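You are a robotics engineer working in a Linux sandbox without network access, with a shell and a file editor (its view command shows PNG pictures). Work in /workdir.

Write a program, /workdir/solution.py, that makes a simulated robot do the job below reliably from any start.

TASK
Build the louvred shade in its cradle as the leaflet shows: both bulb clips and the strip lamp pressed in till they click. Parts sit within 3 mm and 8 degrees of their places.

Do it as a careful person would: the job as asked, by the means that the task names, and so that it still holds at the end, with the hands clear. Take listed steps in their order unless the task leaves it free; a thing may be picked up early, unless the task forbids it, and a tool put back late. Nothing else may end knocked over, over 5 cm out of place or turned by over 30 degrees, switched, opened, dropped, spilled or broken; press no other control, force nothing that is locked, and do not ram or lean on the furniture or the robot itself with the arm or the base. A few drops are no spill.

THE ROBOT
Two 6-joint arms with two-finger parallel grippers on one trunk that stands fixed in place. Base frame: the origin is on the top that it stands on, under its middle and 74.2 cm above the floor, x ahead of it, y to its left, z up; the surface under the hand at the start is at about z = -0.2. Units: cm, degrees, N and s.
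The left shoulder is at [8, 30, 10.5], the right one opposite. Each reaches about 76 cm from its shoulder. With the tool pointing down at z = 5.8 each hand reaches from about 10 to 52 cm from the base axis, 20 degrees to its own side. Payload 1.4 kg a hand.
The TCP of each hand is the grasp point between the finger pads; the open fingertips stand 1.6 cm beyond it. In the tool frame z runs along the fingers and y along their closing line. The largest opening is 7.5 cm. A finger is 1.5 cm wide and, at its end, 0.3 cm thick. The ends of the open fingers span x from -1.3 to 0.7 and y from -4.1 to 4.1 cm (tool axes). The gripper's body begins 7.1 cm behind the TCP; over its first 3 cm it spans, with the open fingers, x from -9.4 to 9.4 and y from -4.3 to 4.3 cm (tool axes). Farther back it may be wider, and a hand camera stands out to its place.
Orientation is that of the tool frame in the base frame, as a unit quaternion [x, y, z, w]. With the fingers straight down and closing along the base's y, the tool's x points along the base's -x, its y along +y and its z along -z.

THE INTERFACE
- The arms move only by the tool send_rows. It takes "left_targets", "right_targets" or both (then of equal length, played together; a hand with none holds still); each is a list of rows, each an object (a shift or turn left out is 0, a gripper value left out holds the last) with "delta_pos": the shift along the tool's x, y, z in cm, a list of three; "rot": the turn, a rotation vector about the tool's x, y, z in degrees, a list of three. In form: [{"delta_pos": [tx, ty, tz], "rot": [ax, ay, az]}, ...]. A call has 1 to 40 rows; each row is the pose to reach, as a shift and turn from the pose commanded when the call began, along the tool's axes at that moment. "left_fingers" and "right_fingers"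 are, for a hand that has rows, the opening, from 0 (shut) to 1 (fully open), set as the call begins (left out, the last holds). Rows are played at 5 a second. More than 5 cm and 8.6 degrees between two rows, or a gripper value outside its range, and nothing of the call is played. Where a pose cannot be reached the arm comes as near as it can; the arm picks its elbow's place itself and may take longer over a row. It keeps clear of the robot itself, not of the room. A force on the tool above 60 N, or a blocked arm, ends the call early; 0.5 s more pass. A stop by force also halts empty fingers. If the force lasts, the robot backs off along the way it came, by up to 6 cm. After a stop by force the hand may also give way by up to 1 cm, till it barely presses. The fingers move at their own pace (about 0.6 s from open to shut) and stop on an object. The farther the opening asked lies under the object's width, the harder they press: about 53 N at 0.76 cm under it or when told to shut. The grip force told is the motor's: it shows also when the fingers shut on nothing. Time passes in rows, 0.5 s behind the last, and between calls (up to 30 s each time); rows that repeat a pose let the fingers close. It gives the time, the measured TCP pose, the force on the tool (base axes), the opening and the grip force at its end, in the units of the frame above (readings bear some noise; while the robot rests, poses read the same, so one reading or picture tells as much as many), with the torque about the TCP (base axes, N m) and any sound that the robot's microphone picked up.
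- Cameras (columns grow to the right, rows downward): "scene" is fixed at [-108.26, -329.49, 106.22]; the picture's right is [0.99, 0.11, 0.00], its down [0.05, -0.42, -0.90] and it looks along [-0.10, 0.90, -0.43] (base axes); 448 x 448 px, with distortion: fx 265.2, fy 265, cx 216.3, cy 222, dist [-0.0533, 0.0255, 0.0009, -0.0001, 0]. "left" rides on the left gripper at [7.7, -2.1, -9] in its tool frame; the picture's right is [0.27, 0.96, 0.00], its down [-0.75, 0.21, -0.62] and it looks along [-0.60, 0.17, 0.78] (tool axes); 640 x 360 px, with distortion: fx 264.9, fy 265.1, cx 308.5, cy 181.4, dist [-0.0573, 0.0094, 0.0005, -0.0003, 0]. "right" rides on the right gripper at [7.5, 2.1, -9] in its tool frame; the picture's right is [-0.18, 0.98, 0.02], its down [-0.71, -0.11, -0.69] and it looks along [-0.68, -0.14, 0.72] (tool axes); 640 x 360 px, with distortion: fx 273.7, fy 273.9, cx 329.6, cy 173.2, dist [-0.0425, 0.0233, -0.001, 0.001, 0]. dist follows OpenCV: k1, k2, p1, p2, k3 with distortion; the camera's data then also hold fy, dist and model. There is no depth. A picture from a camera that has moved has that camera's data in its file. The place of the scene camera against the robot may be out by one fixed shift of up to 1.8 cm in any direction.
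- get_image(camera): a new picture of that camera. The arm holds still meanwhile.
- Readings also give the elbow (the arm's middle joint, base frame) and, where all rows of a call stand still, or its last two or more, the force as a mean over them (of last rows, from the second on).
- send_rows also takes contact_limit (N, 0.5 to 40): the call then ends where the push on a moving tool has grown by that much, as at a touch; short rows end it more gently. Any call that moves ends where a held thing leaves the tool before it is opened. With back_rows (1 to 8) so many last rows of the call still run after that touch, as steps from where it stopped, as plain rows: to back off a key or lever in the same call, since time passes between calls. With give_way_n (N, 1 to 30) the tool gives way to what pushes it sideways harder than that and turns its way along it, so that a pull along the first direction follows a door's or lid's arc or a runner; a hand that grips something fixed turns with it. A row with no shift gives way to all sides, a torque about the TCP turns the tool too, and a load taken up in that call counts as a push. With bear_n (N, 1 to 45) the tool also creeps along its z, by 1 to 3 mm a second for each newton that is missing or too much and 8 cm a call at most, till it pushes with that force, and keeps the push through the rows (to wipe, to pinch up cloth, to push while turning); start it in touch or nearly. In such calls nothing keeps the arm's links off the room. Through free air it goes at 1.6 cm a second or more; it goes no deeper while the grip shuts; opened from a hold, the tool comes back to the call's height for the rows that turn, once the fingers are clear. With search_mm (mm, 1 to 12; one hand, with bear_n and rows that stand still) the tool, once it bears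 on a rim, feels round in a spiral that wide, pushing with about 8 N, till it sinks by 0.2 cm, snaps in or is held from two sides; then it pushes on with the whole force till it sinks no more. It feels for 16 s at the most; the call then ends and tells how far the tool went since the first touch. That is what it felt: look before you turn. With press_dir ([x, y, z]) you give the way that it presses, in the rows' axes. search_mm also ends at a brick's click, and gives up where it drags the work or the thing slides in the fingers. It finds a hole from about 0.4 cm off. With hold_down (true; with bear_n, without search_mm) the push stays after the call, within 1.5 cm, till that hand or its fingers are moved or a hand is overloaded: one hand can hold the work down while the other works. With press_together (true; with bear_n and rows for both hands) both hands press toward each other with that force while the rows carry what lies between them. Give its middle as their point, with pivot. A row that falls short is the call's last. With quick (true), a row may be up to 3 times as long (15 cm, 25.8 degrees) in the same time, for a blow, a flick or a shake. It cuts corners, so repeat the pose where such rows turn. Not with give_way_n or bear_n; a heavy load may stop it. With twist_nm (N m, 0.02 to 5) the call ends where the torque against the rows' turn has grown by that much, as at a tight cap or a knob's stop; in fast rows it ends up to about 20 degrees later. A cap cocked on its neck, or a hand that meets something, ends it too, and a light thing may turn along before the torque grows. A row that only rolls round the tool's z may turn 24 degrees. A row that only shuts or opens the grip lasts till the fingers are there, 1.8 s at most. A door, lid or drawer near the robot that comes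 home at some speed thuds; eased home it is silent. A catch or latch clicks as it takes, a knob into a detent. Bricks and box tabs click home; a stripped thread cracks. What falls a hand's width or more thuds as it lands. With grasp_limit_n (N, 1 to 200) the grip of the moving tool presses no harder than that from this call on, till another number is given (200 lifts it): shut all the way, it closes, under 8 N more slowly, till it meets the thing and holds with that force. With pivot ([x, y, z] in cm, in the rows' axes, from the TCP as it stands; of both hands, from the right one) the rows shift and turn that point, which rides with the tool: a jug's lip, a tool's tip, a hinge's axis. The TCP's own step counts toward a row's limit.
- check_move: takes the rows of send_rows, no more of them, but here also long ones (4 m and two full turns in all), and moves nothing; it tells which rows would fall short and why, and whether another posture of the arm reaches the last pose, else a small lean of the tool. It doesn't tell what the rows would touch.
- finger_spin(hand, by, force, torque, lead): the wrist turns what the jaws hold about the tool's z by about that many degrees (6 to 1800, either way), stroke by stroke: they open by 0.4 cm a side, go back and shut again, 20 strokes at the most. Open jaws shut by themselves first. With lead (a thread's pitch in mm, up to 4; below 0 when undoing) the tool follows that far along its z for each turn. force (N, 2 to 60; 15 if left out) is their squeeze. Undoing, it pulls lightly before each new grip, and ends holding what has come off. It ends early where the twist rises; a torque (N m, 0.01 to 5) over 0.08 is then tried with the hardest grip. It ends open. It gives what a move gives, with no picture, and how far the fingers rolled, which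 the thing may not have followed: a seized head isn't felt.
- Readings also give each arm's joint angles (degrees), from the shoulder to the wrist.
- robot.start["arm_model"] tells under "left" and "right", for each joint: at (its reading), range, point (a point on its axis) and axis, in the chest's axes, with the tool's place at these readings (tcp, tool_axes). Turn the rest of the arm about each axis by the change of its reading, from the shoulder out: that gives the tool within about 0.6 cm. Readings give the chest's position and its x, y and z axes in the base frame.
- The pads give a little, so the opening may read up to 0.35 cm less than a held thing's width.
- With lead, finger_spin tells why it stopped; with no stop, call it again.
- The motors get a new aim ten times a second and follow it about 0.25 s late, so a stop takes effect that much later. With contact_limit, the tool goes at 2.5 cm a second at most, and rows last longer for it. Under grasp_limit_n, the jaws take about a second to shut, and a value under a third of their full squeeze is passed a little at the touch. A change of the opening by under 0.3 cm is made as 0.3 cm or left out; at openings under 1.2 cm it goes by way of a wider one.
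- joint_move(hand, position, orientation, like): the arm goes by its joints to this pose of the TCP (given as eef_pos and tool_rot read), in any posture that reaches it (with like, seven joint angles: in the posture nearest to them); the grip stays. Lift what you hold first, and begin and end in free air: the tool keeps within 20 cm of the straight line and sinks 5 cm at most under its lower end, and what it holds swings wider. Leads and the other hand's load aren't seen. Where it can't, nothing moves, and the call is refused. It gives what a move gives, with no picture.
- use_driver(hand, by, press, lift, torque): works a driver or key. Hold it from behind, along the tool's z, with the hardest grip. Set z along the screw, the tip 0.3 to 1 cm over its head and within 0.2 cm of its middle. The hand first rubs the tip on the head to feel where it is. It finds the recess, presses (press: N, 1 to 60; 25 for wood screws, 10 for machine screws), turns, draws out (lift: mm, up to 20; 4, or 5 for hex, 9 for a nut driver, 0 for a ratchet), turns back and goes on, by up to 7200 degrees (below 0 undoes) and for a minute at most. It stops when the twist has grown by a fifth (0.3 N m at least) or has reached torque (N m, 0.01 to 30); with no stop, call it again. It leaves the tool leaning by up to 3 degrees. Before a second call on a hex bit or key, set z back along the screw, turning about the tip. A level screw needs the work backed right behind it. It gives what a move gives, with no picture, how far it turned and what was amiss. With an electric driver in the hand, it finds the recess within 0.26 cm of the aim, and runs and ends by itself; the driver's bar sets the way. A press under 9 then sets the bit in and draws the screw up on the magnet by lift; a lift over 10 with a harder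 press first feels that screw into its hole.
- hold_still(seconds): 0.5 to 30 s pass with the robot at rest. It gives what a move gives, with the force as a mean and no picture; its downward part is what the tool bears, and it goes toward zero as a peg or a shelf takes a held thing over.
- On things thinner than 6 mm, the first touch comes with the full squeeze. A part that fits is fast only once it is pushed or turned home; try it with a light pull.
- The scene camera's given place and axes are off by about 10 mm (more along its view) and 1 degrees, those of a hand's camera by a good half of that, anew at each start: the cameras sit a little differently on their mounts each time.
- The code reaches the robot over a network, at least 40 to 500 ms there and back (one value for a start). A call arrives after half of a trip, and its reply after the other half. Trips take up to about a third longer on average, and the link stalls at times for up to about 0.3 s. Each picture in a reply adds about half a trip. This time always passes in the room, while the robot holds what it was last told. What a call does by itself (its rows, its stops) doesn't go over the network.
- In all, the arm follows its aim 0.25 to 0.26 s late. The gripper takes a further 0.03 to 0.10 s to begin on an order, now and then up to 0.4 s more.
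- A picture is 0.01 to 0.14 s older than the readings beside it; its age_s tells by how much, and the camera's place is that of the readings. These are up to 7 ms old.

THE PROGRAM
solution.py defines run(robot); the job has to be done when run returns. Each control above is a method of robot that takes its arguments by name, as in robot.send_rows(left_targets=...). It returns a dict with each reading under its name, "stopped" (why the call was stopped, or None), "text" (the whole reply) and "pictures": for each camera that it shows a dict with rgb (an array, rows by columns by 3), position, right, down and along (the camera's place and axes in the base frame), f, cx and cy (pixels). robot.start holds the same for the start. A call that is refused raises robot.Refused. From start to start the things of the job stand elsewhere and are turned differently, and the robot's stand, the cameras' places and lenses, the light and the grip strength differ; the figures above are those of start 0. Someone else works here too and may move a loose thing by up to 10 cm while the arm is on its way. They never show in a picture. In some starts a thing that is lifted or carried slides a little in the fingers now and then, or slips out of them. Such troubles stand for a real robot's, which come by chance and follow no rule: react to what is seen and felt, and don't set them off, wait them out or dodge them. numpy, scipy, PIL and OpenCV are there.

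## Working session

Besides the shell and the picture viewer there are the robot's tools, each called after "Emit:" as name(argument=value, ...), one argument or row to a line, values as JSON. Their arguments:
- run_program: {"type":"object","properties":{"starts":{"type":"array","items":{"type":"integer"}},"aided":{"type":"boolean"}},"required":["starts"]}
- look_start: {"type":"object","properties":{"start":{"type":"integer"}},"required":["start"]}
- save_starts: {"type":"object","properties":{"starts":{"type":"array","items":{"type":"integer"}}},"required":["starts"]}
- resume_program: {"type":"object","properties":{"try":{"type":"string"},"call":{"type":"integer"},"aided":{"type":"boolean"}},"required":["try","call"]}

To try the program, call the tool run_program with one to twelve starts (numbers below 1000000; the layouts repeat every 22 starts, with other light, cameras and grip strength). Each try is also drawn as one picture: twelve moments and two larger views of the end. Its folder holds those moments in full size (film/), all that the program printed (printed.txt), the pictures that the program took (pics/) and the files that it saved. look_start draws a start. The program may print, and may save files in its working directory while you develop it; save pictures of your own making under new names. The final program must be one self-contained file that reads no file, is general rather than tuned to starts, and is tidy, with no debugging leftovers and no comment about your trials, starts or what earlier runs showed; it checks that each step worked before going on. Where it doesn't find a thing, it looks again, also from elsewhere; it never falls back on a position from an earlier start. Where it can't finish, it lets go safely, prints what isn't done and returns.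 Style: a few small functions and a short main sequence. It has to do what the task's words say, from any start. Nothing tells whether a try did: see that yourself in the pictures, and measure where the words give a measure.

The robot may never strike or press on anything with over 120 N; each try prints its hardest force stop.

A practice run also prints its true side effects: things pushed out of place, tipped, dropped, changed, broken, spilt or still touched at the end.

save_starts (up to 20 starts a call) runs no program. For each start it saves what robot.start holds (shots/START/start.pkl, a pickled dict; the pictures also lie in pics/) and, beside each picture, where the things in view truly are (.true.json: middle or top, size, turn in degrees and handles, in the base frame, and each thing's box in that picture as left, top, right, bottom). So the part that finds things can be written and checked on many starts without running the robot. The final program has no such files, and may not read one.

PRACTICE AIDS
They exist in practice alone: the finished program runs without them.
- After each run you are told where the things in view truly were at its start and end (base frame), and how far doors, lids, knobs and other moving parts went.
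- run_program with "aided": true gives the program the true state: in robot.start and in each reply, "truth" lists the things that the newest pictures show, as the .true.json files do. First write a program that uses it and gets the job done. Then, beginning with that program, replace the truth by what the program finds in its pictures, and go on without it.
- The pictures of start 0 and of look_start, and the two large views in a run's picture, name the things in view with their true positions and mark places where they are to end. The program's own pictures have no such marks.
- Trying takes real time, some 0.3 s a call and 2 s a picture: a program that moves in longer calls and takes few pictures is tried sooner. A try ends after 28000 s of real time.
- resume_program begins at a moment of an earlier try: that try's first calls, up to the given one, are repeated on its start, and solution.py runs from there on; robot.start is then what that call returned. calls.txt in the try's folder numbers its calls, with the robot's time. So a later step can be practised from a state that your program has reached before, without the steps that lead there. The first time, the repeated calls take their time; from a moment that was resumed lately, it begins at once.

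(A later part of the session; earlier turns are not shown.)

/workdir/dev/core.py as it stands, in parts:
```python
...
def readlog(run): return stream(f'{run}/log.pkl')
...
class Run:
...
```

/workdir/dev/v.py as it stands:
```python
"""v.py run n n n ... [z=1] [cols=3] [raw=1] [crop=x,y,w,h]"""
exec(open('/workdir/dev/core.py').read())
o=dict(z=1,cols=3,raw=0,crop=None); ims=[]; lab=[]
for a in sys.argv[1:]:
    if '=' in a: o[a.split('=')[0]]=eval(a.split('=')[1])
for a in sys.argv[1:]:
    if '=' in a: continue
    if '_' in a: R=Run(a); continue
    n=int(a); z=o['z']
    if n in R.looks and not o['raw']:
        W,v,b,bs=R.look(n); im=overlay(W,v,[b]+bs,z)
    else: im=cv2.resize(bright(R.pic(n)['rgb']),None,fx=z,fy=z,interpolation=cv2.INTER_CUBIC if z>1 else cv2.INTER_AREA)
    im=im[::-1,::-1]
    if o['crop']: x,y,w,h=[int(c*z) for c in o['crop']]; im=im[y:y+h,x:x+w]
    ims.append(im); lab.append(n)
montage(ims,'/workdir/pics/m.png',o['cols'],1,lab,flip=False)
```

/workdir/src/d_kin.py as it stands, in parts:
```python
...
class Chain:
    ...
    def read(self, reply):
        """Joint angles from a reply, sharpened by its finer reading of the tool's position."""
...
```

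Emit:
run_program(
  starts=[58,65,69,71,73,76,86,79],
  aided=true,
)

```text
start 58: the program ran to its end; ended at 1115 s after 527 calls; force stops 0; side effects: none; picture: runs/026_start58/film.png
truly, at the start (base frame, cm): slotted trough middle [32.6, 66.0, 2.0], turned 174.0 degrees; reflector strip middle [31.7, 44.4, -0.3], turned 89.0 degrees; brass louvre middle [37.8, 9.4, 1.0], turned -5.0 degrees; brass louvre middle [40.9, 9.2, 1.0], turned -5.0 degrees; brass louvre middle [43.9, 8.9, 1.0], turned -5.0 degrees; brass louvre middle [47.0, 8.7, 1.0], turned -5.0 degrees; brass louvre middle [50.2, 8.4, 1.0], turned -5.0 degrees; walnut end cheek middle [31.4, 10.0, 2.9], turned -5.0 degrees; walnut end cheek middle [53.4, 8.1, 2.9], turned -5.0 degrees; strip lamp middle [52.8, 35.3, 1.4], turned -95.0 degrees; white spares box left side middle [39.1, -32.4, -0.8], turned to 0.0 degrees (shut 90.0, open 0.0); white spares box left front ear middle [38.1, -23.2, -0.8], turned to -0.0 degrees (shut 90.0, open 0.0); white spares box left back ear middle [40.0, -41.3, -0.8], turned to 0.0 degrees (shut 90.0, open 0.0); white spares box middle [26.1, -33.7, -0.8], turned -174.0 degrees; white spares box front wall middle [25.2, -24.7, -0.8], turned to -0.0 degrees (shut 90.0, open 0.0); leaflet middle [60.4, -38.6, 12.3], turned -95.0 degrees
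truly, at the end (base frame, cm): slotted trough middle [40.9, 33.2, 3.2], turned 85.0 degrees; reflector strip middle [40.8, 33.1, 1.3], turned 86.0 degrees; brass louvre middle [40.1, 24.8, 5.9], turned 85.0 degrees; brass louvre middle [40.4, 28.1, 5.9], turned 85.0 degrees; brass louvre middle [40.9, 34.8, 5.9], turned 85.0 degrees; brass louvre middle [41.3, 38.2, 5.9], turned 86.0 degrees; brass louvre middle [40.7, 31.5, 5.9], turned 85.0 degrees; brass louvre middle [41.5, 41.6, 5.9], turned 85.0 degrees; walnut end cheek middle [39.7, 19.5, 4.2], turned 85.0 degrees; walnut end cheek middle [42.0, 46.8, 4.2], turned 85.0 degrees; bulb clip middle [39.9, 21.7, 2.3], turned -95.0 degrees; bulb clip middle [41.8, 44.7, 2.3], turned 85.0 degrees; strip lamp middle [40.9, 33.2, 2.9], turned -95.0 degrees; white spares box middle [26.1, -33.7, -0.8], turned -174.0 degrees; white spares box back wall middle [27.1, -42.7, -0.8], turned to -0.0 degrees (shut 90.0, open 0.0); white spares box front wall middle [25.2, -24.7, -0.8], turned to -0.0 degrees (shut 90.0, open 0.0)
truly, parts that move: white spares box left side turns from 90 (shut) to 0 (open) degrees: 0 at the start, 0 to 0 on the way, 0 at the end; white spares box left front ear turns from 90 (shut) to 0 (open) degrees: -0 at the start, -0 to -0 on the way, -0 at the end; white spares box left back ear turns from 90 (shut) to 0 (open) degrees: 0 at the start, 0 to 0 on the way, 0 at the end; white spares box front wall turns from 90 (shut) to 0 (open) degrees: -0 at the start, -0 to -0 on the way, -0 at the end; white spares box back wall turns from 90 (shut) to 0 (open) degrees: -0 at the start, -0 to -0 on the way, -0 at the end; white spares box lid turns from 90 (shut) to 0 (open) degrees: 0 at the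 start, 0 to 0 on the way, 0 at the end; white spares box right side turns from 90 (shut) to 0 (open) degrees: 0 at the start, 0 to 0 on the way, 0 at the end; white spares box right front ear turns from 90 (shut) to 0 (open) degrees: -0 at the start, -0 to -0 on the way, -0 at the end
The shade is built.

start 65: the program ran to its end; ended at 1072 s after 567 calls; force stops 0; side effects: none; picture: runs/026_start65/film.png
truly, at the start (base frame, cm): slotted trough middle [47.9, 34.5, 2.1], turned 152.0 degrees; reflector strip middle [25.6, 13.9, -0.2], turned -137.0 degrees; brass louvre middle [22.1, -9.3, 1.1], turned -46.0 degrees; brass louvre middle [24.2, -11.5, 1.1], turned -46.0 degrees; brass louvre middle [26.4, -13.8, 1.1], turned -46.0 degrees; brass louvre middle [28.6, -16.1, 1.1], turned -46.0 degrees; walnut end cheek middle [30.9, -18.5, 3.1], turned -46.0 degrees; strip lamp middle [48.1, 2.6, 1.5], turned -136.0 degrees; dimmer packet middle [6.1, -11.3, 0.6], turned -68.0 degrees; leaflet middle [57.7, -7.6, 12.4], turned -136.0 degrees; white spares box left side middle [-3.9, -33.9, -0.7], turned to 0.0 degrees (shut 90.0, open 0.0); leaflet middle [4.9, -57.9, 12.4], turned -136.0 degrees
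truly, at the end (base frame, cm): slotted trough middle [38.0, 8.7, 3.4], turned 44.0 degrees; reflector strip middle [37.9, 8.7, 1.5], turned -136.0 degrees; brass louvre middle [36.7, 7.5, 6.1], turned 44.0 degrees; brass louvre middle [39.3, 9.9, 6.1], turned 44.0 degrees; brass louvre middle [41.7, 12.3, 6.1], turned 44.0 degrees; brass louvre middle [31.7, 2.8, 6.1], turned 44.0 degrees; brass louvre middle [34.2, 5.2, 6.1], turned 44.0 degrees; brass louvre middle [44.2, 14.7, 6.1], turned 44.0 degrees; walnut end cheek middle [48.1, 18.4, 4.4], turned 44.0 degrees; walnut end cheek middle [27.8, -1.0, 4.4], turned 44.0 degrees; bulb clip middle [29.4, 0.6, 2.5], turned 44.0 degrees; bulb clip middle [46.5, 16.8, 2.5], turned -136.0 degrees; strip lamp middle [38.0, 8.7, 3.1], turned -136.0 degrees; leaflet middle [4.9, -57.9, 12.4], turned -136.0 degrees; white spares box left side middle [-3.9, -33.9, -0.7], turned to 0.0 degrees (shut 90.0, open 0.0); dimmer packet middle [6.1, -11.3, 0.6], turned -68.0 degrees
truly, parts that move: white spares box left side turns from 90 (shut) to 0 (open) degrees: 0 at the start, 0 to 0 on the way, 0 at the end; white spares box front wall turns from 90 (shut) to 0 (open) degrees: -0 at the start, -0 to -0 on the way, -0 at the end; white spares box inner wall turns from 90 (shut) to 0 (open) degrees: 0 at the start, 0 to 0 on the way, 0 at the end; white spares box back wall turns from 90 (shut) to 0 (open) degrees: -0 at the start, -0 to -0 on the way, -0 at the end; white spares box left front ear turns from 90 (shut) to 0 (open) degrees: -0 at the start, -0 to -0 on the way, -0 at the end; white spares box wall top turns from 90 (shut) to 0 (open) degrees: 0 at the start, 0 to 0 on the way, 0 at the end
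The shade is built.

start 69: the program ran to its end; ended at 988 s after 505 calls; force stops 0; side effects: none; picture: runs/026_start69/film.png
truly, at the start (base frame, cm): slotted trough middle [25.4, 30.0, 2.7], turned 93.0 degrees; brass louvre middle [30.1, -30.0, 1.7], turned 2.0 degrees; brass louvre middle [33.3, -29.9, 1.7], turned 2.0 degrees; brass louvre middle [36.3, -29.7, 1.7], turned 2.0 degrees; brass louvre middle [39.1, -29.6, 1.7], turned 2.0 degrees; brass louvre middle [42.2, -29.5, 1.7], turned 2.0 degrees; brass louvre middle [45.0, -29.4, 1.7], turned 2.0 degrees; walnut end cheek middle [27.2, -30.1, 3.6], turned 2.0 degrees; walnut end cheek middle [48.1, -29.3, 3.6], turned 2.0 degrees; bulb clip middle [36.2, -39.5, 0.8], turned 60.0 degrees; strip lamp middle [44.6, -2.4, 2.1], turned -88.0 degrees; dimmer packet middle [23.6, -42.1, 1.3], turned -20.0 degrees; leaflet middle [59.1, -1.8, 13.1], turned -87.0 degrees; white spares box inner wall middle [36.5, -62.1, 0.0], turned to 0.0 degrees (shut 90.0, open 0.0); white spares box wall top middle [36.2, -64.7, 0.0], turned to 0.0 degrees (shut 90.0, open 0.0); white spares box front wall middle [35.8, -67.4, 0.0], turned to -0.0 degrees (shut 90.0, open 0.0)
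truly, at the end (base frame, cm): slotted trough middle [33.2, -5.8, 3.9], turned 92.0 degrees; brass louvre middle [33.4, -10.6, 6.4], turned 92.0 degrees; brass louvre middle [33.4, -13.8, 6.4], turned 92.0 degrees; brass louvre middle [33.3, -7.4, 6.4], turned 92.0 degrees; brass louvre middle [33.0, -0.9, 6.4], turned 92.0 degrees; brass louvre middle [33.1, -4.2, 6.4], turned 92.0 degrees; brass louvre middle [32.8, 2.2, 6.4], turned 92.0 degrees; walnut end cheek middle [32.7, 7.3, 4.8], turned 92.0 degrees; walnut end cheek middle [33.7, -18.8, 4.8], turned 92.0 degrees; strip lamp middle [33.2, -5.8, 3.5], turned -88.0 degrees; dimmer packet middle [23.6, -42.1, 1.3], turned -20.0 degrees; white spares box inner wall middle [36.5, -62.1, 0.0], turned to 0.0 degrees (shut 90.0, open 0.0); white spares box wall top middle [36.2, -64.7, 0.0], turned to 0.0 degrees (shut 90.0, open 0.0); white spares box front wall middle [35.8, -67.4, 0.0], turned to -0.0 degrees (shut 90.0, open 0.0); white spares box right side middle [21.8, -74.7, 0.0], turned to 0.0 degrees (shut 90.0, open 0.0); white spares box left front ear middle [48.8, -68.8, 0.0], turned to -0.0 degrees (shut 90.0, open 0.0)
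truly, parts that move: white spares box inner wall turns from 90 (shut) to 0 (open) degrees: 0 at the start, 0 to 0 on the way, 0 at the end; white spares box wall top turns from 90 (shut) to 0 (open) degrees: 0 at the start, 0 to 0 on the way, 0 at the end; white spares box front wall turns from 90 (shut) to 0 (open) degrees: -0 at the start, -0 to -0 on the way, -0 at the end; white spares box right side turns from 90 (shut) to 0 (open) degrees: 0 at the start, 0 to 0 on the way, 0 at the end; white spares box right front ear turns from 90 (shut) to 0 (open) degrees: -0 at the start, -0 to -0 on the way, -0 at the end; white spares box left front ear turns from 90 (shut) to 0 (open) degrees: -0 at the start, -0 to -0 on the way, -0 at the end
The shade is built.

start 71: the program ran to its end; ended at 965 s after 512 calls; force stops 0; side effects: none; picture: runs/026_start71/film.png
truly, at the start (base frame, cm): slotted trough middle [40.6, 21.7, 2.7], turned -172.0 degrees; brass louvre middle [35.0, -34.3, 1.7], turned -5.0 degrees; brass louvre middle [38.0, -34.6, 1.7], turned -5.0 degrees; brass louvre middle [40.9, -34.8, 1.7], turned -5.0 degrees; brass louvre middle [44.2, -35.1, 1.7], turned -5.0 degrees; brass louvre middle [47.1, -35.3, 1.7], turned -5.0 degrees; walnut end cheek middle [28.8, -33.8, 3.6], turned -5.0 degrees; walnut end cheek middle [50.2, -35.6, 3.6], turned -5.0 degrees; bulb clip middle [41.8, -44.1, 0.8], turned 133.0 degrees; strip lamp middle [49.7, -8.4, 2.1], turned -95.0 degrees; dimmer packet middle [27.1, -45.2, 1.3], turned 7.0 degrees; leaflet middle [63.5, -9.5, 13.1], turned -95.0 degrees; white spares box inner wall middle [28.7, -56.6, 0.0], turned to 0.0 degrees (shut 90.0, open 0.0); white spares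 box wall top middle [28.4, -59.2, 0.0], turned to 0.0 degrees (shut 90.0, open 0.0); white spares box left front ear middle [41.0, -63.2, 0.0], turned to -0.0 degrees (shut 90.0, open 0.0); white spares box front wall middle [28.1, -61.8, 0.0], turned to -0.0 degrees (shut 90.0, open 0.0)
truly, at the end (base frame, cm): slotted trough middle [37.8, -10.5, 3.9], turned 85.0 degrees; brass louvre middle [37.7, -12.1, 6.6], turned 85.0 degrees; brass louvre middle [37.9, -8.9, 6.6], turned 86.0 degrees; brass louvre middle [37.5, -15.4, 6.6], turned 85.0 degrees; brass louvre middle [37.1, -18.7, 6.6], turned 86.0 degrees; brass louvre middle [38.5, -2.4, 6.6], turned 85.0 degrees; brass louvre middle [38.2, -5.6, 6.6], turned 85.0 degrees; walnut end cheek middle [39.0, 2.8, 4.9], turned 85.0 degrees; walnut end cheek middle [36.8, -23.9, 4.9], turned 85.0 degrees; strip lamp middle [37.8, -10.5, 3.6], turned -95.0 degrees; dimmer packet middle [27.1, -45.2, 1.3], turned 7.0 degrees; white spares box inner wall middle [28.7, -56.6, 0.0], turned to 0.0 degrees (shut 90.0, open 0.0); white spares box wall top middle [28.4, -59.2, 0.0], turned to 0.0 degrees (shut 90.0, open 0.0); white spares box front wall middle [28.1, -61.8, 0.0], turned to -0.0 degrees (shut 90.0, open 0.0); white spares box left front ear middle [41.0, -63.2, 0.0], turned to -0.0 degrees (shut 90.0, open 0.0); white spares box middle [27.0, -70.8, 0.0], turned 173.0 degrees
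truly, parts that move: white spares box inner wall turns from 90 (shut) to 0 (open) degrees: 0 at the start, 0 to 0 on the way, 0 at the end; white spares box wall top turns from 90 (shut) to 0 (open) degrees: 0 at the start, 0 to 0 on the way, 0 at the end; white spares box left front ear turns from 90 (shut) to 0 (open) degrees: -0 at the start, -0 to -0 on the way, -0 at the end; white spares box front wall turns from 90 (shut) to 0 (open) degrees: -0 at the start, -0 to -0 on the way, -0 at the end; white spares box right front ear turns from 90 (shut) to 0 (open) degrees: -0 at the start, -0 to -0 on the way, -0 at the end; white spares box right side turns from 90 (shut) to 0 (open) degrees: 0 at the start, 0 to 0 on the way, 0 at the end; white spares box left side turns from 90 (shut) to 0 (open) degrees: 0 at the start, 0 to 0 on the way, 0 at the end
The shade is built.

start 73: the program ran to its end; ended at 1234 s after 497 calls; force stops 0; side effects: none; picture: runs/026_start73/film.png
truly, at the start (base frame, cm): slotted trough middle [33.5, 23.7, 2.3], turned -52.0 degrees; reflector strip middle [19.8, -7.4, 0.3], turned -111.0 degrees; brass louvre middle [36.3, -30.4, 1.4], turned -2.0 degrees; brass louvre middle [39.2, -30.5, 1.4], turned -2.0 degrees; brass louvre middle [41.9, -30.6, 1.4], turned -2.0 degrees; brass louvre middle [44.9, -30.6, 1.4], turned -2.0 degrees; brass louvre middle [47.6, -30.7, 1.4], turned -2.0 degrees; walnut end cheek middle [30.6, -30.3, 3.1], turned -2.0 degrees; walnut end cheek middle [50.5, -30.8, 3.1], turned -2.0 degrees; bulb clip middle [45.9, -19.4, 0.5], turned 55.0 degrees; strip lamp middle [49.3, -3.8, 1.7], turned -92.0 degrees; dimmer packet middle [30.8, -42.3, 1.1], turned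 -40.0 degrees; white spares box inner wall middle [31.0, -54.9, -0.2], turned to 0.0 degrees (shut 90.0, open 0.0); white spares box left front ear middle [43.5, -61.1, -0.2], turned to -0.0 degrees (shut 90.0, open 0.0); white spares box front wall middle [30.5, -60.3, -0.2], turned to -0.0 degrees (shut 90.0, open 0.0); leaflet middle [63.6, 3.2, 12.9], turned -90.0 degrees
truly, at the end (base frame, cm): slotted trough middle [34.6, 11.7, 4.7], turned -66.0 degrees; reflector strip middle [19.8, -7.4, 0.3], turned -111.0 degrees; brass louvre middle [33.3, -30.3, 1.4], turned -2.0 degrees; brass louvre middle [36.3, -30.4, 1.4], turned -2.0 degrees; brass louvre middle [39.2, -30.5, 1.4], turned -2.0 degrees; brass louvre middle [41.9, -30.6, 1.4], turned -2.0 degrees; brass louvre middle [44.9, -30.6, 1.4], turned -2.0 degrees; brass louvre middle [47.6, -30.7, 1.4], turned -2.0 degrees; walnut end cheek middle [30.6, -30.3, 3.1], turned -2.0 degrees; walnut end cheek middle [50.5, -30.8, 3.1], turned -2.0 degrees; bulb clip middle [45.9, -19.4, 0.5], turned 55.0 degrees; bulb clip middle [22.6, -25.2, 0.5], turned 117.0 degrees; strip lamp middle [49.3, -3.8, 1.7], turned -92.0 degrees; dimmer packet middle [30.8, -42.3, 1.1], turned -40.0 degrees; white spares box inner wall middle [31.0, -54.9, -0.2], turned to 0.0 degrees (shut 90.0, open 0.0); white spares box wall top middle [30.7, -57.6, -0.2], turned to 0.0 degrees (shut 90.0, open 0.0)
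truly, parts that move: white spares box inner wall turns from 90 (shut) to 0 (open) degrees: 0 at the start, 0 to 0 on the way, 0 at the end; white spares box left front ear turns from 90 (shut) to 0 (open) degrees: -0 at the start, -0 to -0 on the way, -0 at the end; white spares box front wall turns from 90 (shut) to 0 (open) degrees: -0 at the start, -0 to -0 on the way, -0 at the end; white spares box right side turns from 90 (shut) to 0 (open) degrees: 0 at the start, 0 to 0 on the way, 0 at the end; white spares box right front ear turns from 90 (shut) to 0 (open) degrees: -0 at the start, -0 to -0 on the way, -0 at the end; white spares box wall top turns from 90 (shut) to 0 (open) degrees: 0 at the start, 0 to 0 on the way, 0 at the end; white spares box left side turns from 90 (shut) to 0 (open) degrees: 0 at the start, 0 to 0 on the way, 0 at the end; white spares box back wall turns from 90 (shut) to 0 (open) degrees: -0 at the start, -0 to -0 on the way, -0 at the end
trough: stopped in row 9 (left hand): the held thing left the tool; the commanded pose is now the measured one
trough: the trough is not to be seen
trough: the trough is not to be seen
trough: the trough is not to be seen
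trough: the trough is not to be seen
trough: the trough is not to be seen
trough: the trough is not to be seen
trough: the trough is not to be seen
trough: the trough is not to be seen
trough: the trough is not to be seen
trough: the trough is not to be seen
trough: the trough is not to be seen
trough: the trough is not to be seen
too many troubles

start 76: the program ran to its end; ended at 1035 s after 583 calls; force stops 0; side effects: none; picture: runs/026_start76/film.png
truly, at the start (base frame, cm): slotted trough middle [38.7, 25.8, 2.9], turned 10.0 degrees; brass louvre middle [34.5, -31.3, 1.9], turned 1.0 degrees; brass louvre middle [37.8, -31.2, 1.9], turned 1.0 degrees; brass louvre middle [40.9, -31.1, 1.9], turned 1.0 degrees; brass louvre middle [43.9, -31.1, 1.9], turned 1.0 degrees; brass louvre middle [47.2, -31.0, 1.9], turned 1.0 degrees; brass louvre middle [50.1, -30.9, 1.9], turned 1.0 degrees; walnut end cheek middle [31.4, -31.3, 3.8], turned 1.0 degrees; walnut end cheek middle [53.4, -30.9, 3.8], turned 1.0 degrees; bulb clip middle [44.7, -24.2, 0.9], turned 169.0 degrees; strip lamp middle [49.9, -3.9, 2.3], turned -89.0 degrees; dimmer packet middle [28.2, -50.5, 1.4], turned -19.0 degrees; white spares box left front ear middle [41.3, -60.2, 0.1], turned to -0.0 degrees (shut 90.0, open 0.0); leaflet middle [64.1, -3.2, 13.2], turned -87.0 degrees; white spares box inner wall middle [27.4, -61.0, 0.1], turned to 0.0 degrees (shut 90.0, open 0.0); white spares box wall top middle [28.5, -63.4, 0.1], turned to 0.0 degrees (shut 90.0, open 0.0)
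truly, at the end (base frame, cm): slotted trough middle [38.3, -7.3, 4.1], turned -89.0 degrees; brass louvre middle [38.2, -8.9, 6.8], turned 91.0 degrees; brass louvre middle [38.2, -5.6, 6.8], turned 91.0 degrees; brass louvre middle [38.3, -12.3, 6.8], turned 91.0 degrees; brass louvre middle [38.4, -15.6, 6.8], turned 91.0 degrees; brass louvre middle [38.1, 1.1, 6.8], turned 92.0 degrees; brass louvre middle [38.1, -2.3, 6.8], turned 91.0 degrees; walnut end cheek middle [38.0, 6.4, 5.1], turned 91.0 degrees; walnut end cheek middle [38.6, -21.0, 5.1], turned -89.0 degrees; strip lamp middle [38.3, -7.3, 3.8], turned -89.0 degrees; dimmer packet middle [28.2, -50.5, 1.4], turned -19.0 degrees; white spares box inner wall middle [27.4, -61.0, 0.1], turned to 0.0 degrees (shut 90.0, open 0.0); white spares box wall top middle [28.5, -63.4, 0.1], turned to 0.0 degrees (shut 90.0, open 0.0); white spares box left front ear middle [41.3, -60.2, 0.1], turned to -0.0 degrees (shut 90.0, open 0.0); white spares box front wall middle [29.6, -65.8, 0.1], turned to -0.0 degrees (shut 90.0, open 0.0); white spares box left side middle [45.2, -68.6, 0.1], turned to 0.0 degrees (shut 90.0, open 0.0)
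truly, parts that move: white spares box left front ear turns from 90 (shut) to 0 (open) degrees: -0 at the start, -0 to -0 on the way, -0 at the end; white spares box inner wall turns from 90 (shut) to 0 (open) degrees: 0 at the start, 0 to 0 on the way, 0 at the end; white spares box wall top turns from 90 (shut) to 0 (open) degrees: 0 at the start, 0 to 0 on the way, 0 at the end; white spares box front wall turns from 90 (shut) to 0 (open) degrees: -0 at the start, -0 to -0 on the way, -0 at the end; white spares box right front ear turns from 90 (shut) to 0 (open) degrees: -0 at the start, -0 to -0 on the way, -0 at the end; white spares box left side turns from 90 (shut) to 0 (open) degrees: 0 at the start, 0 to 0 on the way, 0 at the end
The shade is built.

start 86: the program ran to its end; ended at 1179 s after 525 calls; force stops 0; side effects: none; picture: runs/026_start86/film.png
truly, at the start (base frame, cm): slotted trough middle [26.7, 56.7, 2.0], turned 20.0 degrees; reflector strip middle [18.3, 34.5, 0.0], turned -97.0 degrees; brass louvre middle [30.5, 10.2, 1.1], turned 7.0 degrees; brass louvre middle [33.5, 10.5, 1.1], turned 7.0 degrees; brass louvre middle [36.4, 10.9, 1.1], turned 7.0 degrees; brass louvre middle [39.1, 11.2, 1.1], turned 7.0 degrees; brass louvre middle [42.0, 11.5, 1.1], turned 7.0 degrees; brass louvre middle [44.8, 11.9, 1.1], turned 7.0 degrees; walnut end cheek middle [27.5, 11.0, 2.9], turned 3.0 degrees; walnut end cheek middle [47.8, 12.2, 2.9], turned 7.0 degrees; bulb clip middle [26.7, 0.0, 0.2], turned 141.0 degrees; bulb clip middle [23.4, 3.7, 0.2], turned -123.0 degrees; strip lamp middle [42.7, 38.8, 1.5], turned -83.0 degrees; white spares box front wall middle [34.0, -24.8, -0.5], turned to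 -0.0 degrees (shut 90.0, open 0.0); white spares box middle [33.8, -33.8, -0.5], turned 178.0 degrees; white spares box left front ear middle [47.0, -24.9, -0.5], turned to -0.0 degrees (shut 90.0, open 0.0)
truly, at the end (base frame, cm): slotted trough middle [31.5, 34.5, 3.2], turned -84.0 degrees; reflector strip middle [31.5, 34.4, 1.4], turned -84.0 degrees; brass louvre middle [32.3, 26.9, 5.6], turned 96.0 degrees; brass louvre middle [31.9, 29.9, 5.6], turned 96.0 degrees; brass louvre middle [31.6, 33.0, 5.6], turned 96.0 degrees; brass louvre middle [30.6, 42.1, 5.6], turned 96.0 degrees; brass louvre middle [31.3, 36.0, 5.6], turned 97.0 degrees; brass louvre middle [30.9, 39.0, 5.6], turned 96.0 degrees; walnut end cheek middle [32.9, 21.9, 4.0], turned 96.0 degrees; walnut end cheek middle [30.1, 47.0, 4.0], turned 97.0 degrees; bulb clip middle [32.7, 24.0, 2.3], turned -84.0 degrees; bulb clip middle [30.3, 45.0, 2.3], turned -83.0 degrees; strip lamp middle [31.5, 34.5, 2.8], turned -84.0 degrees; white spares box right side middle [20.7, -33.4, -0.5], turned to 0.0 degrees (shut 90.0, open 0.0); white spares box right back ear middle [20.5, -42.4, -0.5], turned to 0.0 degrees (shut 90.0, open 0.0); white spares box middle [33.8, -33.8, -0.5], turned 178.0 degrees
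truly, parts that move: white spares box front wall turns from 90 (shut) to 0 (open) degrees: -0 at the start, -0 to -0 on the way, -0 at the end; white spares box left front ear turns from 90 (shut) to 0 (open) degrees: -0 at the start, -0 to -0 on the way, -0 at the end; white spares box right side turns from 90 (shut) to 0 (open) degrees: 0 at the start, 0 to 0 on the way, 0 at the end; white spares box right front ear turns from 90 (shut) to 0 (open) degrees: -0 at the start, -0 to -0 on the way, -0 at the end; white spares box right back ear turns from 90 (shut) to 0 (open) degrees: 0 at the start, 0 to 0 on the way, 0 at the end; white spares box wall top turns from 90 (shut) to 0 (open) degrees: 0 at the start, 0 to 0 on the way, 0 at the end; white spares box inner wall turns from 90 (shut) to 0 (open) degrees: 0 at the start, 0 to 0 on the way, 0 at the end; white spares box back wall turns from 90 (shut) to 0 (open) degrees: -0 at the start, -0 to -0 on the way, -0 at the end
The shade is built.

start 79: the program ran to its end; ended at 996 s after 516 calls; force stops 0; side effects: none; picture: runs/026_start79/film.png
truly, at the start (base frame, cm): slotted trough middle [26.5, 30.2, 2.3], turned 94.0 degrees; reflector strip middle [15.8, 2.8, 0.2], turned 106.0 degrees; brass louvre middle [35.2, -26.2, 1.3], turned 5.0 degrees; brass louvre middle [38.2, -25.9, 1.3], turned 5.0 degrees; brass louvre middle [41.0, -25.6, 1.3], turned 5.0 degrees; brass louvre middle [43.7, -25.4, 1.3], turned 5.0 degrees; brass louvre middle [46.7, -25.1, 1.3], turned 5.0 degrees; brass louvre middle [49.4, -24.8, 1.3], turned 5.0 degrees; walnut end cheek middle [32.4, -26.4, 3.1], turned 5.0 degrees; walnut end cheek middle [52.4, -24.5, 3.1], turned 5.0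 degrees; bulb clip middle [46.4, -13.0, 0.4], turned 122.0 degrees; strip lamp middle [47.9, 2.2, 1.7], turned -85.0 degrees; dimmer packet middle [27.6, -43.2, 5.0], turned -57.0 degrees; white spares box inner wall middle [40.4, -48.1, -0.3], turned to 0.0 degrees (shut 90.0, open 0.0); white spares box wall top middle [40.2, -50.7, -0.3], turned to 0.0 degrees (shut 90.0, open 0.0); white spares box front wall middle [40.0, -53.4, -0.3], turned to -0.0 degrees (shut 90.0, open 0.0)
truly, at the end (base frame, cm): slotted trough middle [36.6, -2.0, 3.4], turned -85.0 degrees; reflector strip middle [36.6, -2.0, 1.7], turned 95.0 degrees; brass louvre middle [37.0, -6.6, 5.8], turned 95.0 degrees; brass louvre middle [37.2, -9.7, 5.8], turned 95.0 degrees; brass louvre middle [36.2, 2.5, 5.8], turned 95.0 degrees; brass louvre middle [36.5, -0.5, 5.8], turned 95.0 degrees; brass louvre middle [35.8, 5.5, 5.8], turned 96.0 degrees; brass louvre middle [36.7, -3.6, 5.8], turned 95.0 degrees; walnut end cheek middle [35.4, 10.4, 4.3], turned 95.0 degrees; walnut end cheek middle [37.7, -14.5, 4.3], turned 96.0 degrees; bulb clip middle [37.6, -12.5, 2.6], turned -85.0 degrees; bulb clip middle [35.6, 8.4, 2.6], turned -84.0 degrees; strip lamp middle [36.6, -2.0, 3.1], turned -85.0 degrees; dimmer packet middle [27.6, -43.2, 5.0], turned -57.0 degrees; white spares box inner wall middle [40.4, -48.1, -0.3], turned to 0.0 degrees (shut 90.0, open 0.0); white spares box wall top middle [40.2, -50.7, -0.3], turned to 0.0 degrees (shut 90.0, open 0.0)
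truly, parts that move: white spares box inner wall turns from 90 (shut) to 0 (open) degrees: 0 at the start, 0 to 0 on the way, 0 at the end; white spares box wall top turns from 90 (shut) to 0 (open) degrees: 0 at the start, 0 to 0 on the way, 0 at the end; white spares box front wall turns from 90 (shut) to 0 (open) degrees: -0 at the start, -0 to -0 on the way, -0 at the end; white spares box right front ear turns from 90 (shut) to 0 (open) degrees: -0 at the start, -0 to -0 on the way, -0 at the end; white spares box right side turns from 90 (shut) to 0 (open) degrees: 0 at the start, 0 to 0 on the way, 0 at the end; white spares box left front ear turns from 90 (shut) to 0 (open) degrees: -0 at the start, -0 to -0 on the way, -0 at the end
trough: it is not where it was
The shade is built.
```

```bash
cd /workdir && dev/l 026_start73 60 135 "scan|lag" 24; grep -l "left the tool\|slipped out" runs/*/log.txt; python - <<'EOF'
exec(open('/workdir/dev/core.py').read())
L=readlog('runs/026_start73'); last=None
for n,e in enumerate(L[:140]):
    for t in e[2].get('truth') or []:
        if 'trough' in t['name']:
            s=(t['centre'],t['yaw'],t['tilt'])
            if s!=last: print(n,e[0],s,e[2].get('left_eef_pos'),e[2].get('left_finger_gap'),e[2].get('left_grip_force'),e[2].get('clock'))
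            last=s
EOF
```

```text
66 find cradle .59 .27 [38.36 -6.27 1.48]
66 cradle [38.33 -6.28 0 0 0 -91.5] .95 [-10.89 14.88 0 0 0 0]
69 find rack .43 .27 [41.20 -30.34 3.29]
69 find cheek .65 .38 [51.15 -30.61 3.38]
69 find cheek .62 .38 [31.21 -30.16 3.46]
69 find louvre .11 .38 [48.10 -32.70 1.68]
69 find louvre 0 .38 [45.49 -32.20 1.70]
69 find louvre .11 .38 [42.46 -32.62 1.62]
69 find louvre .10 .38 [39.87 -32.56 1.58]
69 find louvre .10 .38 [36.96 -32.58 1.64]
69 find louvre 0 .38 [33.86 -32.28 1.70]
69 find trough .43 .27 [34.18 23.78 2.51]
69 find reflector .72 .27 [20.40 -7.29 .79]
69 find lamp .54 .27 [50.06 -3.68 1.90]
69 find packet .81 .27 [31.39 -42.07 1.59]
69 find clip .54 .27 [23.28 -25.04 .77]
69 find clip .53 .27 [46.54 -19.28 .64]
69 gauge [0 0 .03]
69 hemmed reflector 34.36 False
69 hemmed clip 26.53 False
69 hemmed lamp 18.55 False
69 === 0 trough cpu 70
69 plan 0 left 20.96 2.28 [38.31 -6.34 .98 0 -.1 88.5] cpu 70
72   view trough [.40 .36 .32] .30
runs/012_start5/log.txt
runs/013_start5/log.txt
runs/015_start4/log.txt
runs/015_start6/log.txt
runs/017_start6/log.txt
runs/018_start7/log.txt
runs/018_start9/log.txt
runs/019_start13/log.txt
runs/025_start41/log.txt
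runs/025_start44/log.txt
runs/026_start73/log.txt
0 start ([33.5, 23.7, 2.3], -52.0, 0) [39.8, 29.34, 11.29] 7.5 0.0 0.0
77 send_rows ([32.9, 23.9, 4.8], -52.0, 2) [29.87, 21.77, 6.12] 0.28 53.8 205.5
79 send_rows ([34.6, 11.7, 4.7], -66.0, 10) [35.83, 5.0, 14.99] 0.0 41.4 209.4
80 send_rows ([34.6, 11.7, 4.7], -66.0, 11) [35.86, 5.03, 15.0] 0.0 41.7 211.0
```

```bash
cd /workdir && dev/l 026_start73 72 175 "scan|lag|route" 20; for r in 012_start5 013_start5 015_start4 015_start6 017_start6 018_start7 018_start9 019_start13 025_start41 025_start44; do awk -v r=$r '/===/{p=$4} /left the tool|slipped out/{if(k++<1)print r,p,prev,"=>",substr($0,1,70)} {prev=substr($0,1,30)}' runs/$r/log.txt; done; python - <<'EOF'
exec(open('/workdir/dev/core.py').read())
R=Run('026_start73'); print([n for n in range(78,125) if R.L[n][0]=='get_image'])
EOF
python dev/v.py 026_start73 78 84 86 88 90 92 cols=3 z=0.7 2>&1 | tail -2
```

```text
72   view trough [.40 .36 .32] .30
72 seen [-.01 0 0 0 0 0]
74   view trough [.46 .42 .39]
76 grip [.11 -.06 .20 .2 .1 -.3] .28 .28
77 load 2.41
78   view trough [.18 .41 .37] .35
78 in hand [.04 .04 .02 .1 .3 .3]
79   TEXT stopped in row 9 (left hand): the held thing left the tool; the commanded pose is now the measured one
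79 TROUBLE stopped in row 9 (left hand): the held thing left the tool; the commanded pose is now the measured one
100 find trough .06 .38 [29.41 24.80 3.40]
114 find trough .06 .38 [30.45 22.37 3.08]
132 find trough .06 .27 [35.80 39.78 2.69]
132 TROUBLE the trough is not to be seen
164 find trough .12 .27 [36.61 39.95 2.72]
164 TROUBLE the trough is not to be seen
012_start5 reflector 95 grip [0.00 -0.01 0.04 -0.0  => 96   TEXT stopped in row 7 (right hand): the held thing left the tool;
013_start5 clip 290 grip [-0.14 0.10 -0.02 0.0 => 291   TEXT stopped in row 6 (right hand): the held thing left the tool
015_start4 trough 77 in hand [0.03 0.03 0.03 0.1 => 78   TEXT stopped in row 6 (left hand): the held thing left the tool; 
015_start6 reflector 127 wedged 5.75 5.49 => 129   TEXT stopped in row 4 (right hand): the held thing left the tool
017_start6 reflector 129 wedged 5.75 5.46 => 131   TEXT stopped in row 4 (right hand): the held thing left the tool
018_start7 reflector 116 wedged 5.11 4.86 => 118   TEXT stopped in row 4 (right hand): the held thing left the tool
018_start9 trough 222 scan 4 [2.10 2.56 3.60] => 223   TEXT stopped in row 8 (left hand): the held thing left the tool;
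019_start13 reflector 118 wedged 5.09 4.90 => 119   TEXT stopped in row 4 (right hand): the held thing left the tool
025_start41 reflector 181 down [0.11 -0.08 0.81 -0.2 => 185   TEXT stopped in row 4 (right hand): the held thing left the tool
025_start44 reflector 116 down [0.02 -0.04 0.57 -0.3 => 124   TEXT stopped in row 5 (right hand): the held thing left the tool
[78, 85, 87, 89, 91, 93, 96, 98, 100, 103, 105, 107, 110, 112, 114, 117, 119, 121, 124]
  File "<string>", line 19, in pic
IndexError: list index out of range
```

```bash
cd /workdir && python dev/v.py 026_start73 78 85 89 96 105 112 cols=3 z=0.7 2>&1 | tail -2; dev/l 015_start4 74 125 "scan|lag|route|view" 12;  dev/l 018_start9 212 230 "scan|lag|route|view" 8; python - <<'EOF'
exec(open('/workdir/dev/core.py').read())
for r,a,b in (('015_start4',75,82),('026_start73',76,81)):
  L=readlog('runs/'+r)
  for n in range(a,b):
    e=L[n]; print(n,e[0],len(e[1].get('left_targets',[])),[(t['centre'],t['yaw'],t['tilt']) for t in e[2].get('truth') or [] if 'trough' in t['name']],e[2].get('left_eef_pos'),e[2].get('left_grip_force'),e[2].get('clock'))
EOF
```

```text
75 grip [.16 .02 .07 0 .4 -.2] .31 .31
76 load 1.61
77 in hand [.03 .03 .03 .1 .2 .2] 
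78   TEXT stopped in row 6 (left hand): the held thing left the tool; the commanded pose is now the measured one
78 TROUBLE stopped in row 6 (left hand): the held thing left the tool; the commanded pose is now the measured one
92 find trough .59 [23.57 22.49 2.90] True
92 plan 0 left 21.43 2.30 [38.38 -4.41 1.09 -.1 0 94.2] cpu 31
94 seen =
98 grip [-.28 .20 .04 -.3 -.5 -.1] .31 .31
99 load 1.94
100 in hand [-.01 .03 0 .2 0 .2] 
102 in hand = [-.05 .66 4.90 .9 -.6 -.1]
213 in hand = [.25 .27 3.04 .7 -.3 .1] T[33.5, -.7, 6.7] 94.0 4
215 lined 2 [.02 -.04 0 .7 1.6 0] 2.86
216 peck [.19 -.05 2.25 -1.0 -1.3 -2.5] T[34.0, -.7, 6.0] 92.0 4
217 down [-.02 -.20 .73 -.8 .2 -1.9] T[34.2, -.7, 4.5] 92.0 5
222 check trough 2 [.03 .12] [1.15 .62 1.62] T[34.2, -.7, 4.5] 92.0 5
223   TEXT stopped in row 8 (left hand): the held thing left the tool; the commanded pose is now the measured one
230 check trough 3 [.15 .14] [-.15 -.25 .23] T[33.7, .6, 4.5] 95.0 5
230 === 1 reflector cpu 29
75 send_rows 4 [([23.8, 25.2, 2.9], 94.0, 0)] [19.53, 24.79, 4.64] 50.3 185.2
76 send_rows 8 [([23.1, 25.5, 5.4], 94.0, 2)] [19.04, 25.12, 7.31] 49.3 187.8
77 get_image 0 [([23.1, 25.5, 5.4], 94.0, 2)] None None None
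78 send_rows 18 [([23.9, 22.2, 2.9], 94.0, 0)] [26.87, 16.6, 13.24] 38.5 191.0
79 send_rows 29 [([23.9, 22.2, 2.9], 94.0, 0)] [30.22, 13.49, 19.67] 38.3 197.9
80 get_image 0 [([23.9, 22.2, 2.9], 94.0, 0)] None None None
81 send_rows 30 [([23.9, 22.2, 2.9], 94.0, 0)] [33.49, 23.66, 14.26] 38.0 205.4
76 send_rows 4 [([33.5, 23.7, 2.3], -52.0, 0)] [30.45, 21.46, 3.45] 54.4 203.3
77 send_rows 7 [([32.9, 23.9, 4.8], -52.0, 2)] [29.87, 21.77, 6.12] 53.8 205.5
78 get_image 0 [([32.9, 23.9, 4.8], -52.0, 2)] None None None
79 send_rows 17 [([34.6, 11.7, 4.7], -66.0, 10)] [35.83, 5.0, 14.99] 41.4 209.4
80 send_rows 4 [([34.6, 11.7, 4.7], -66.0, 11)] [35.86, 5.03, 15.0] 41.7 211.0
```

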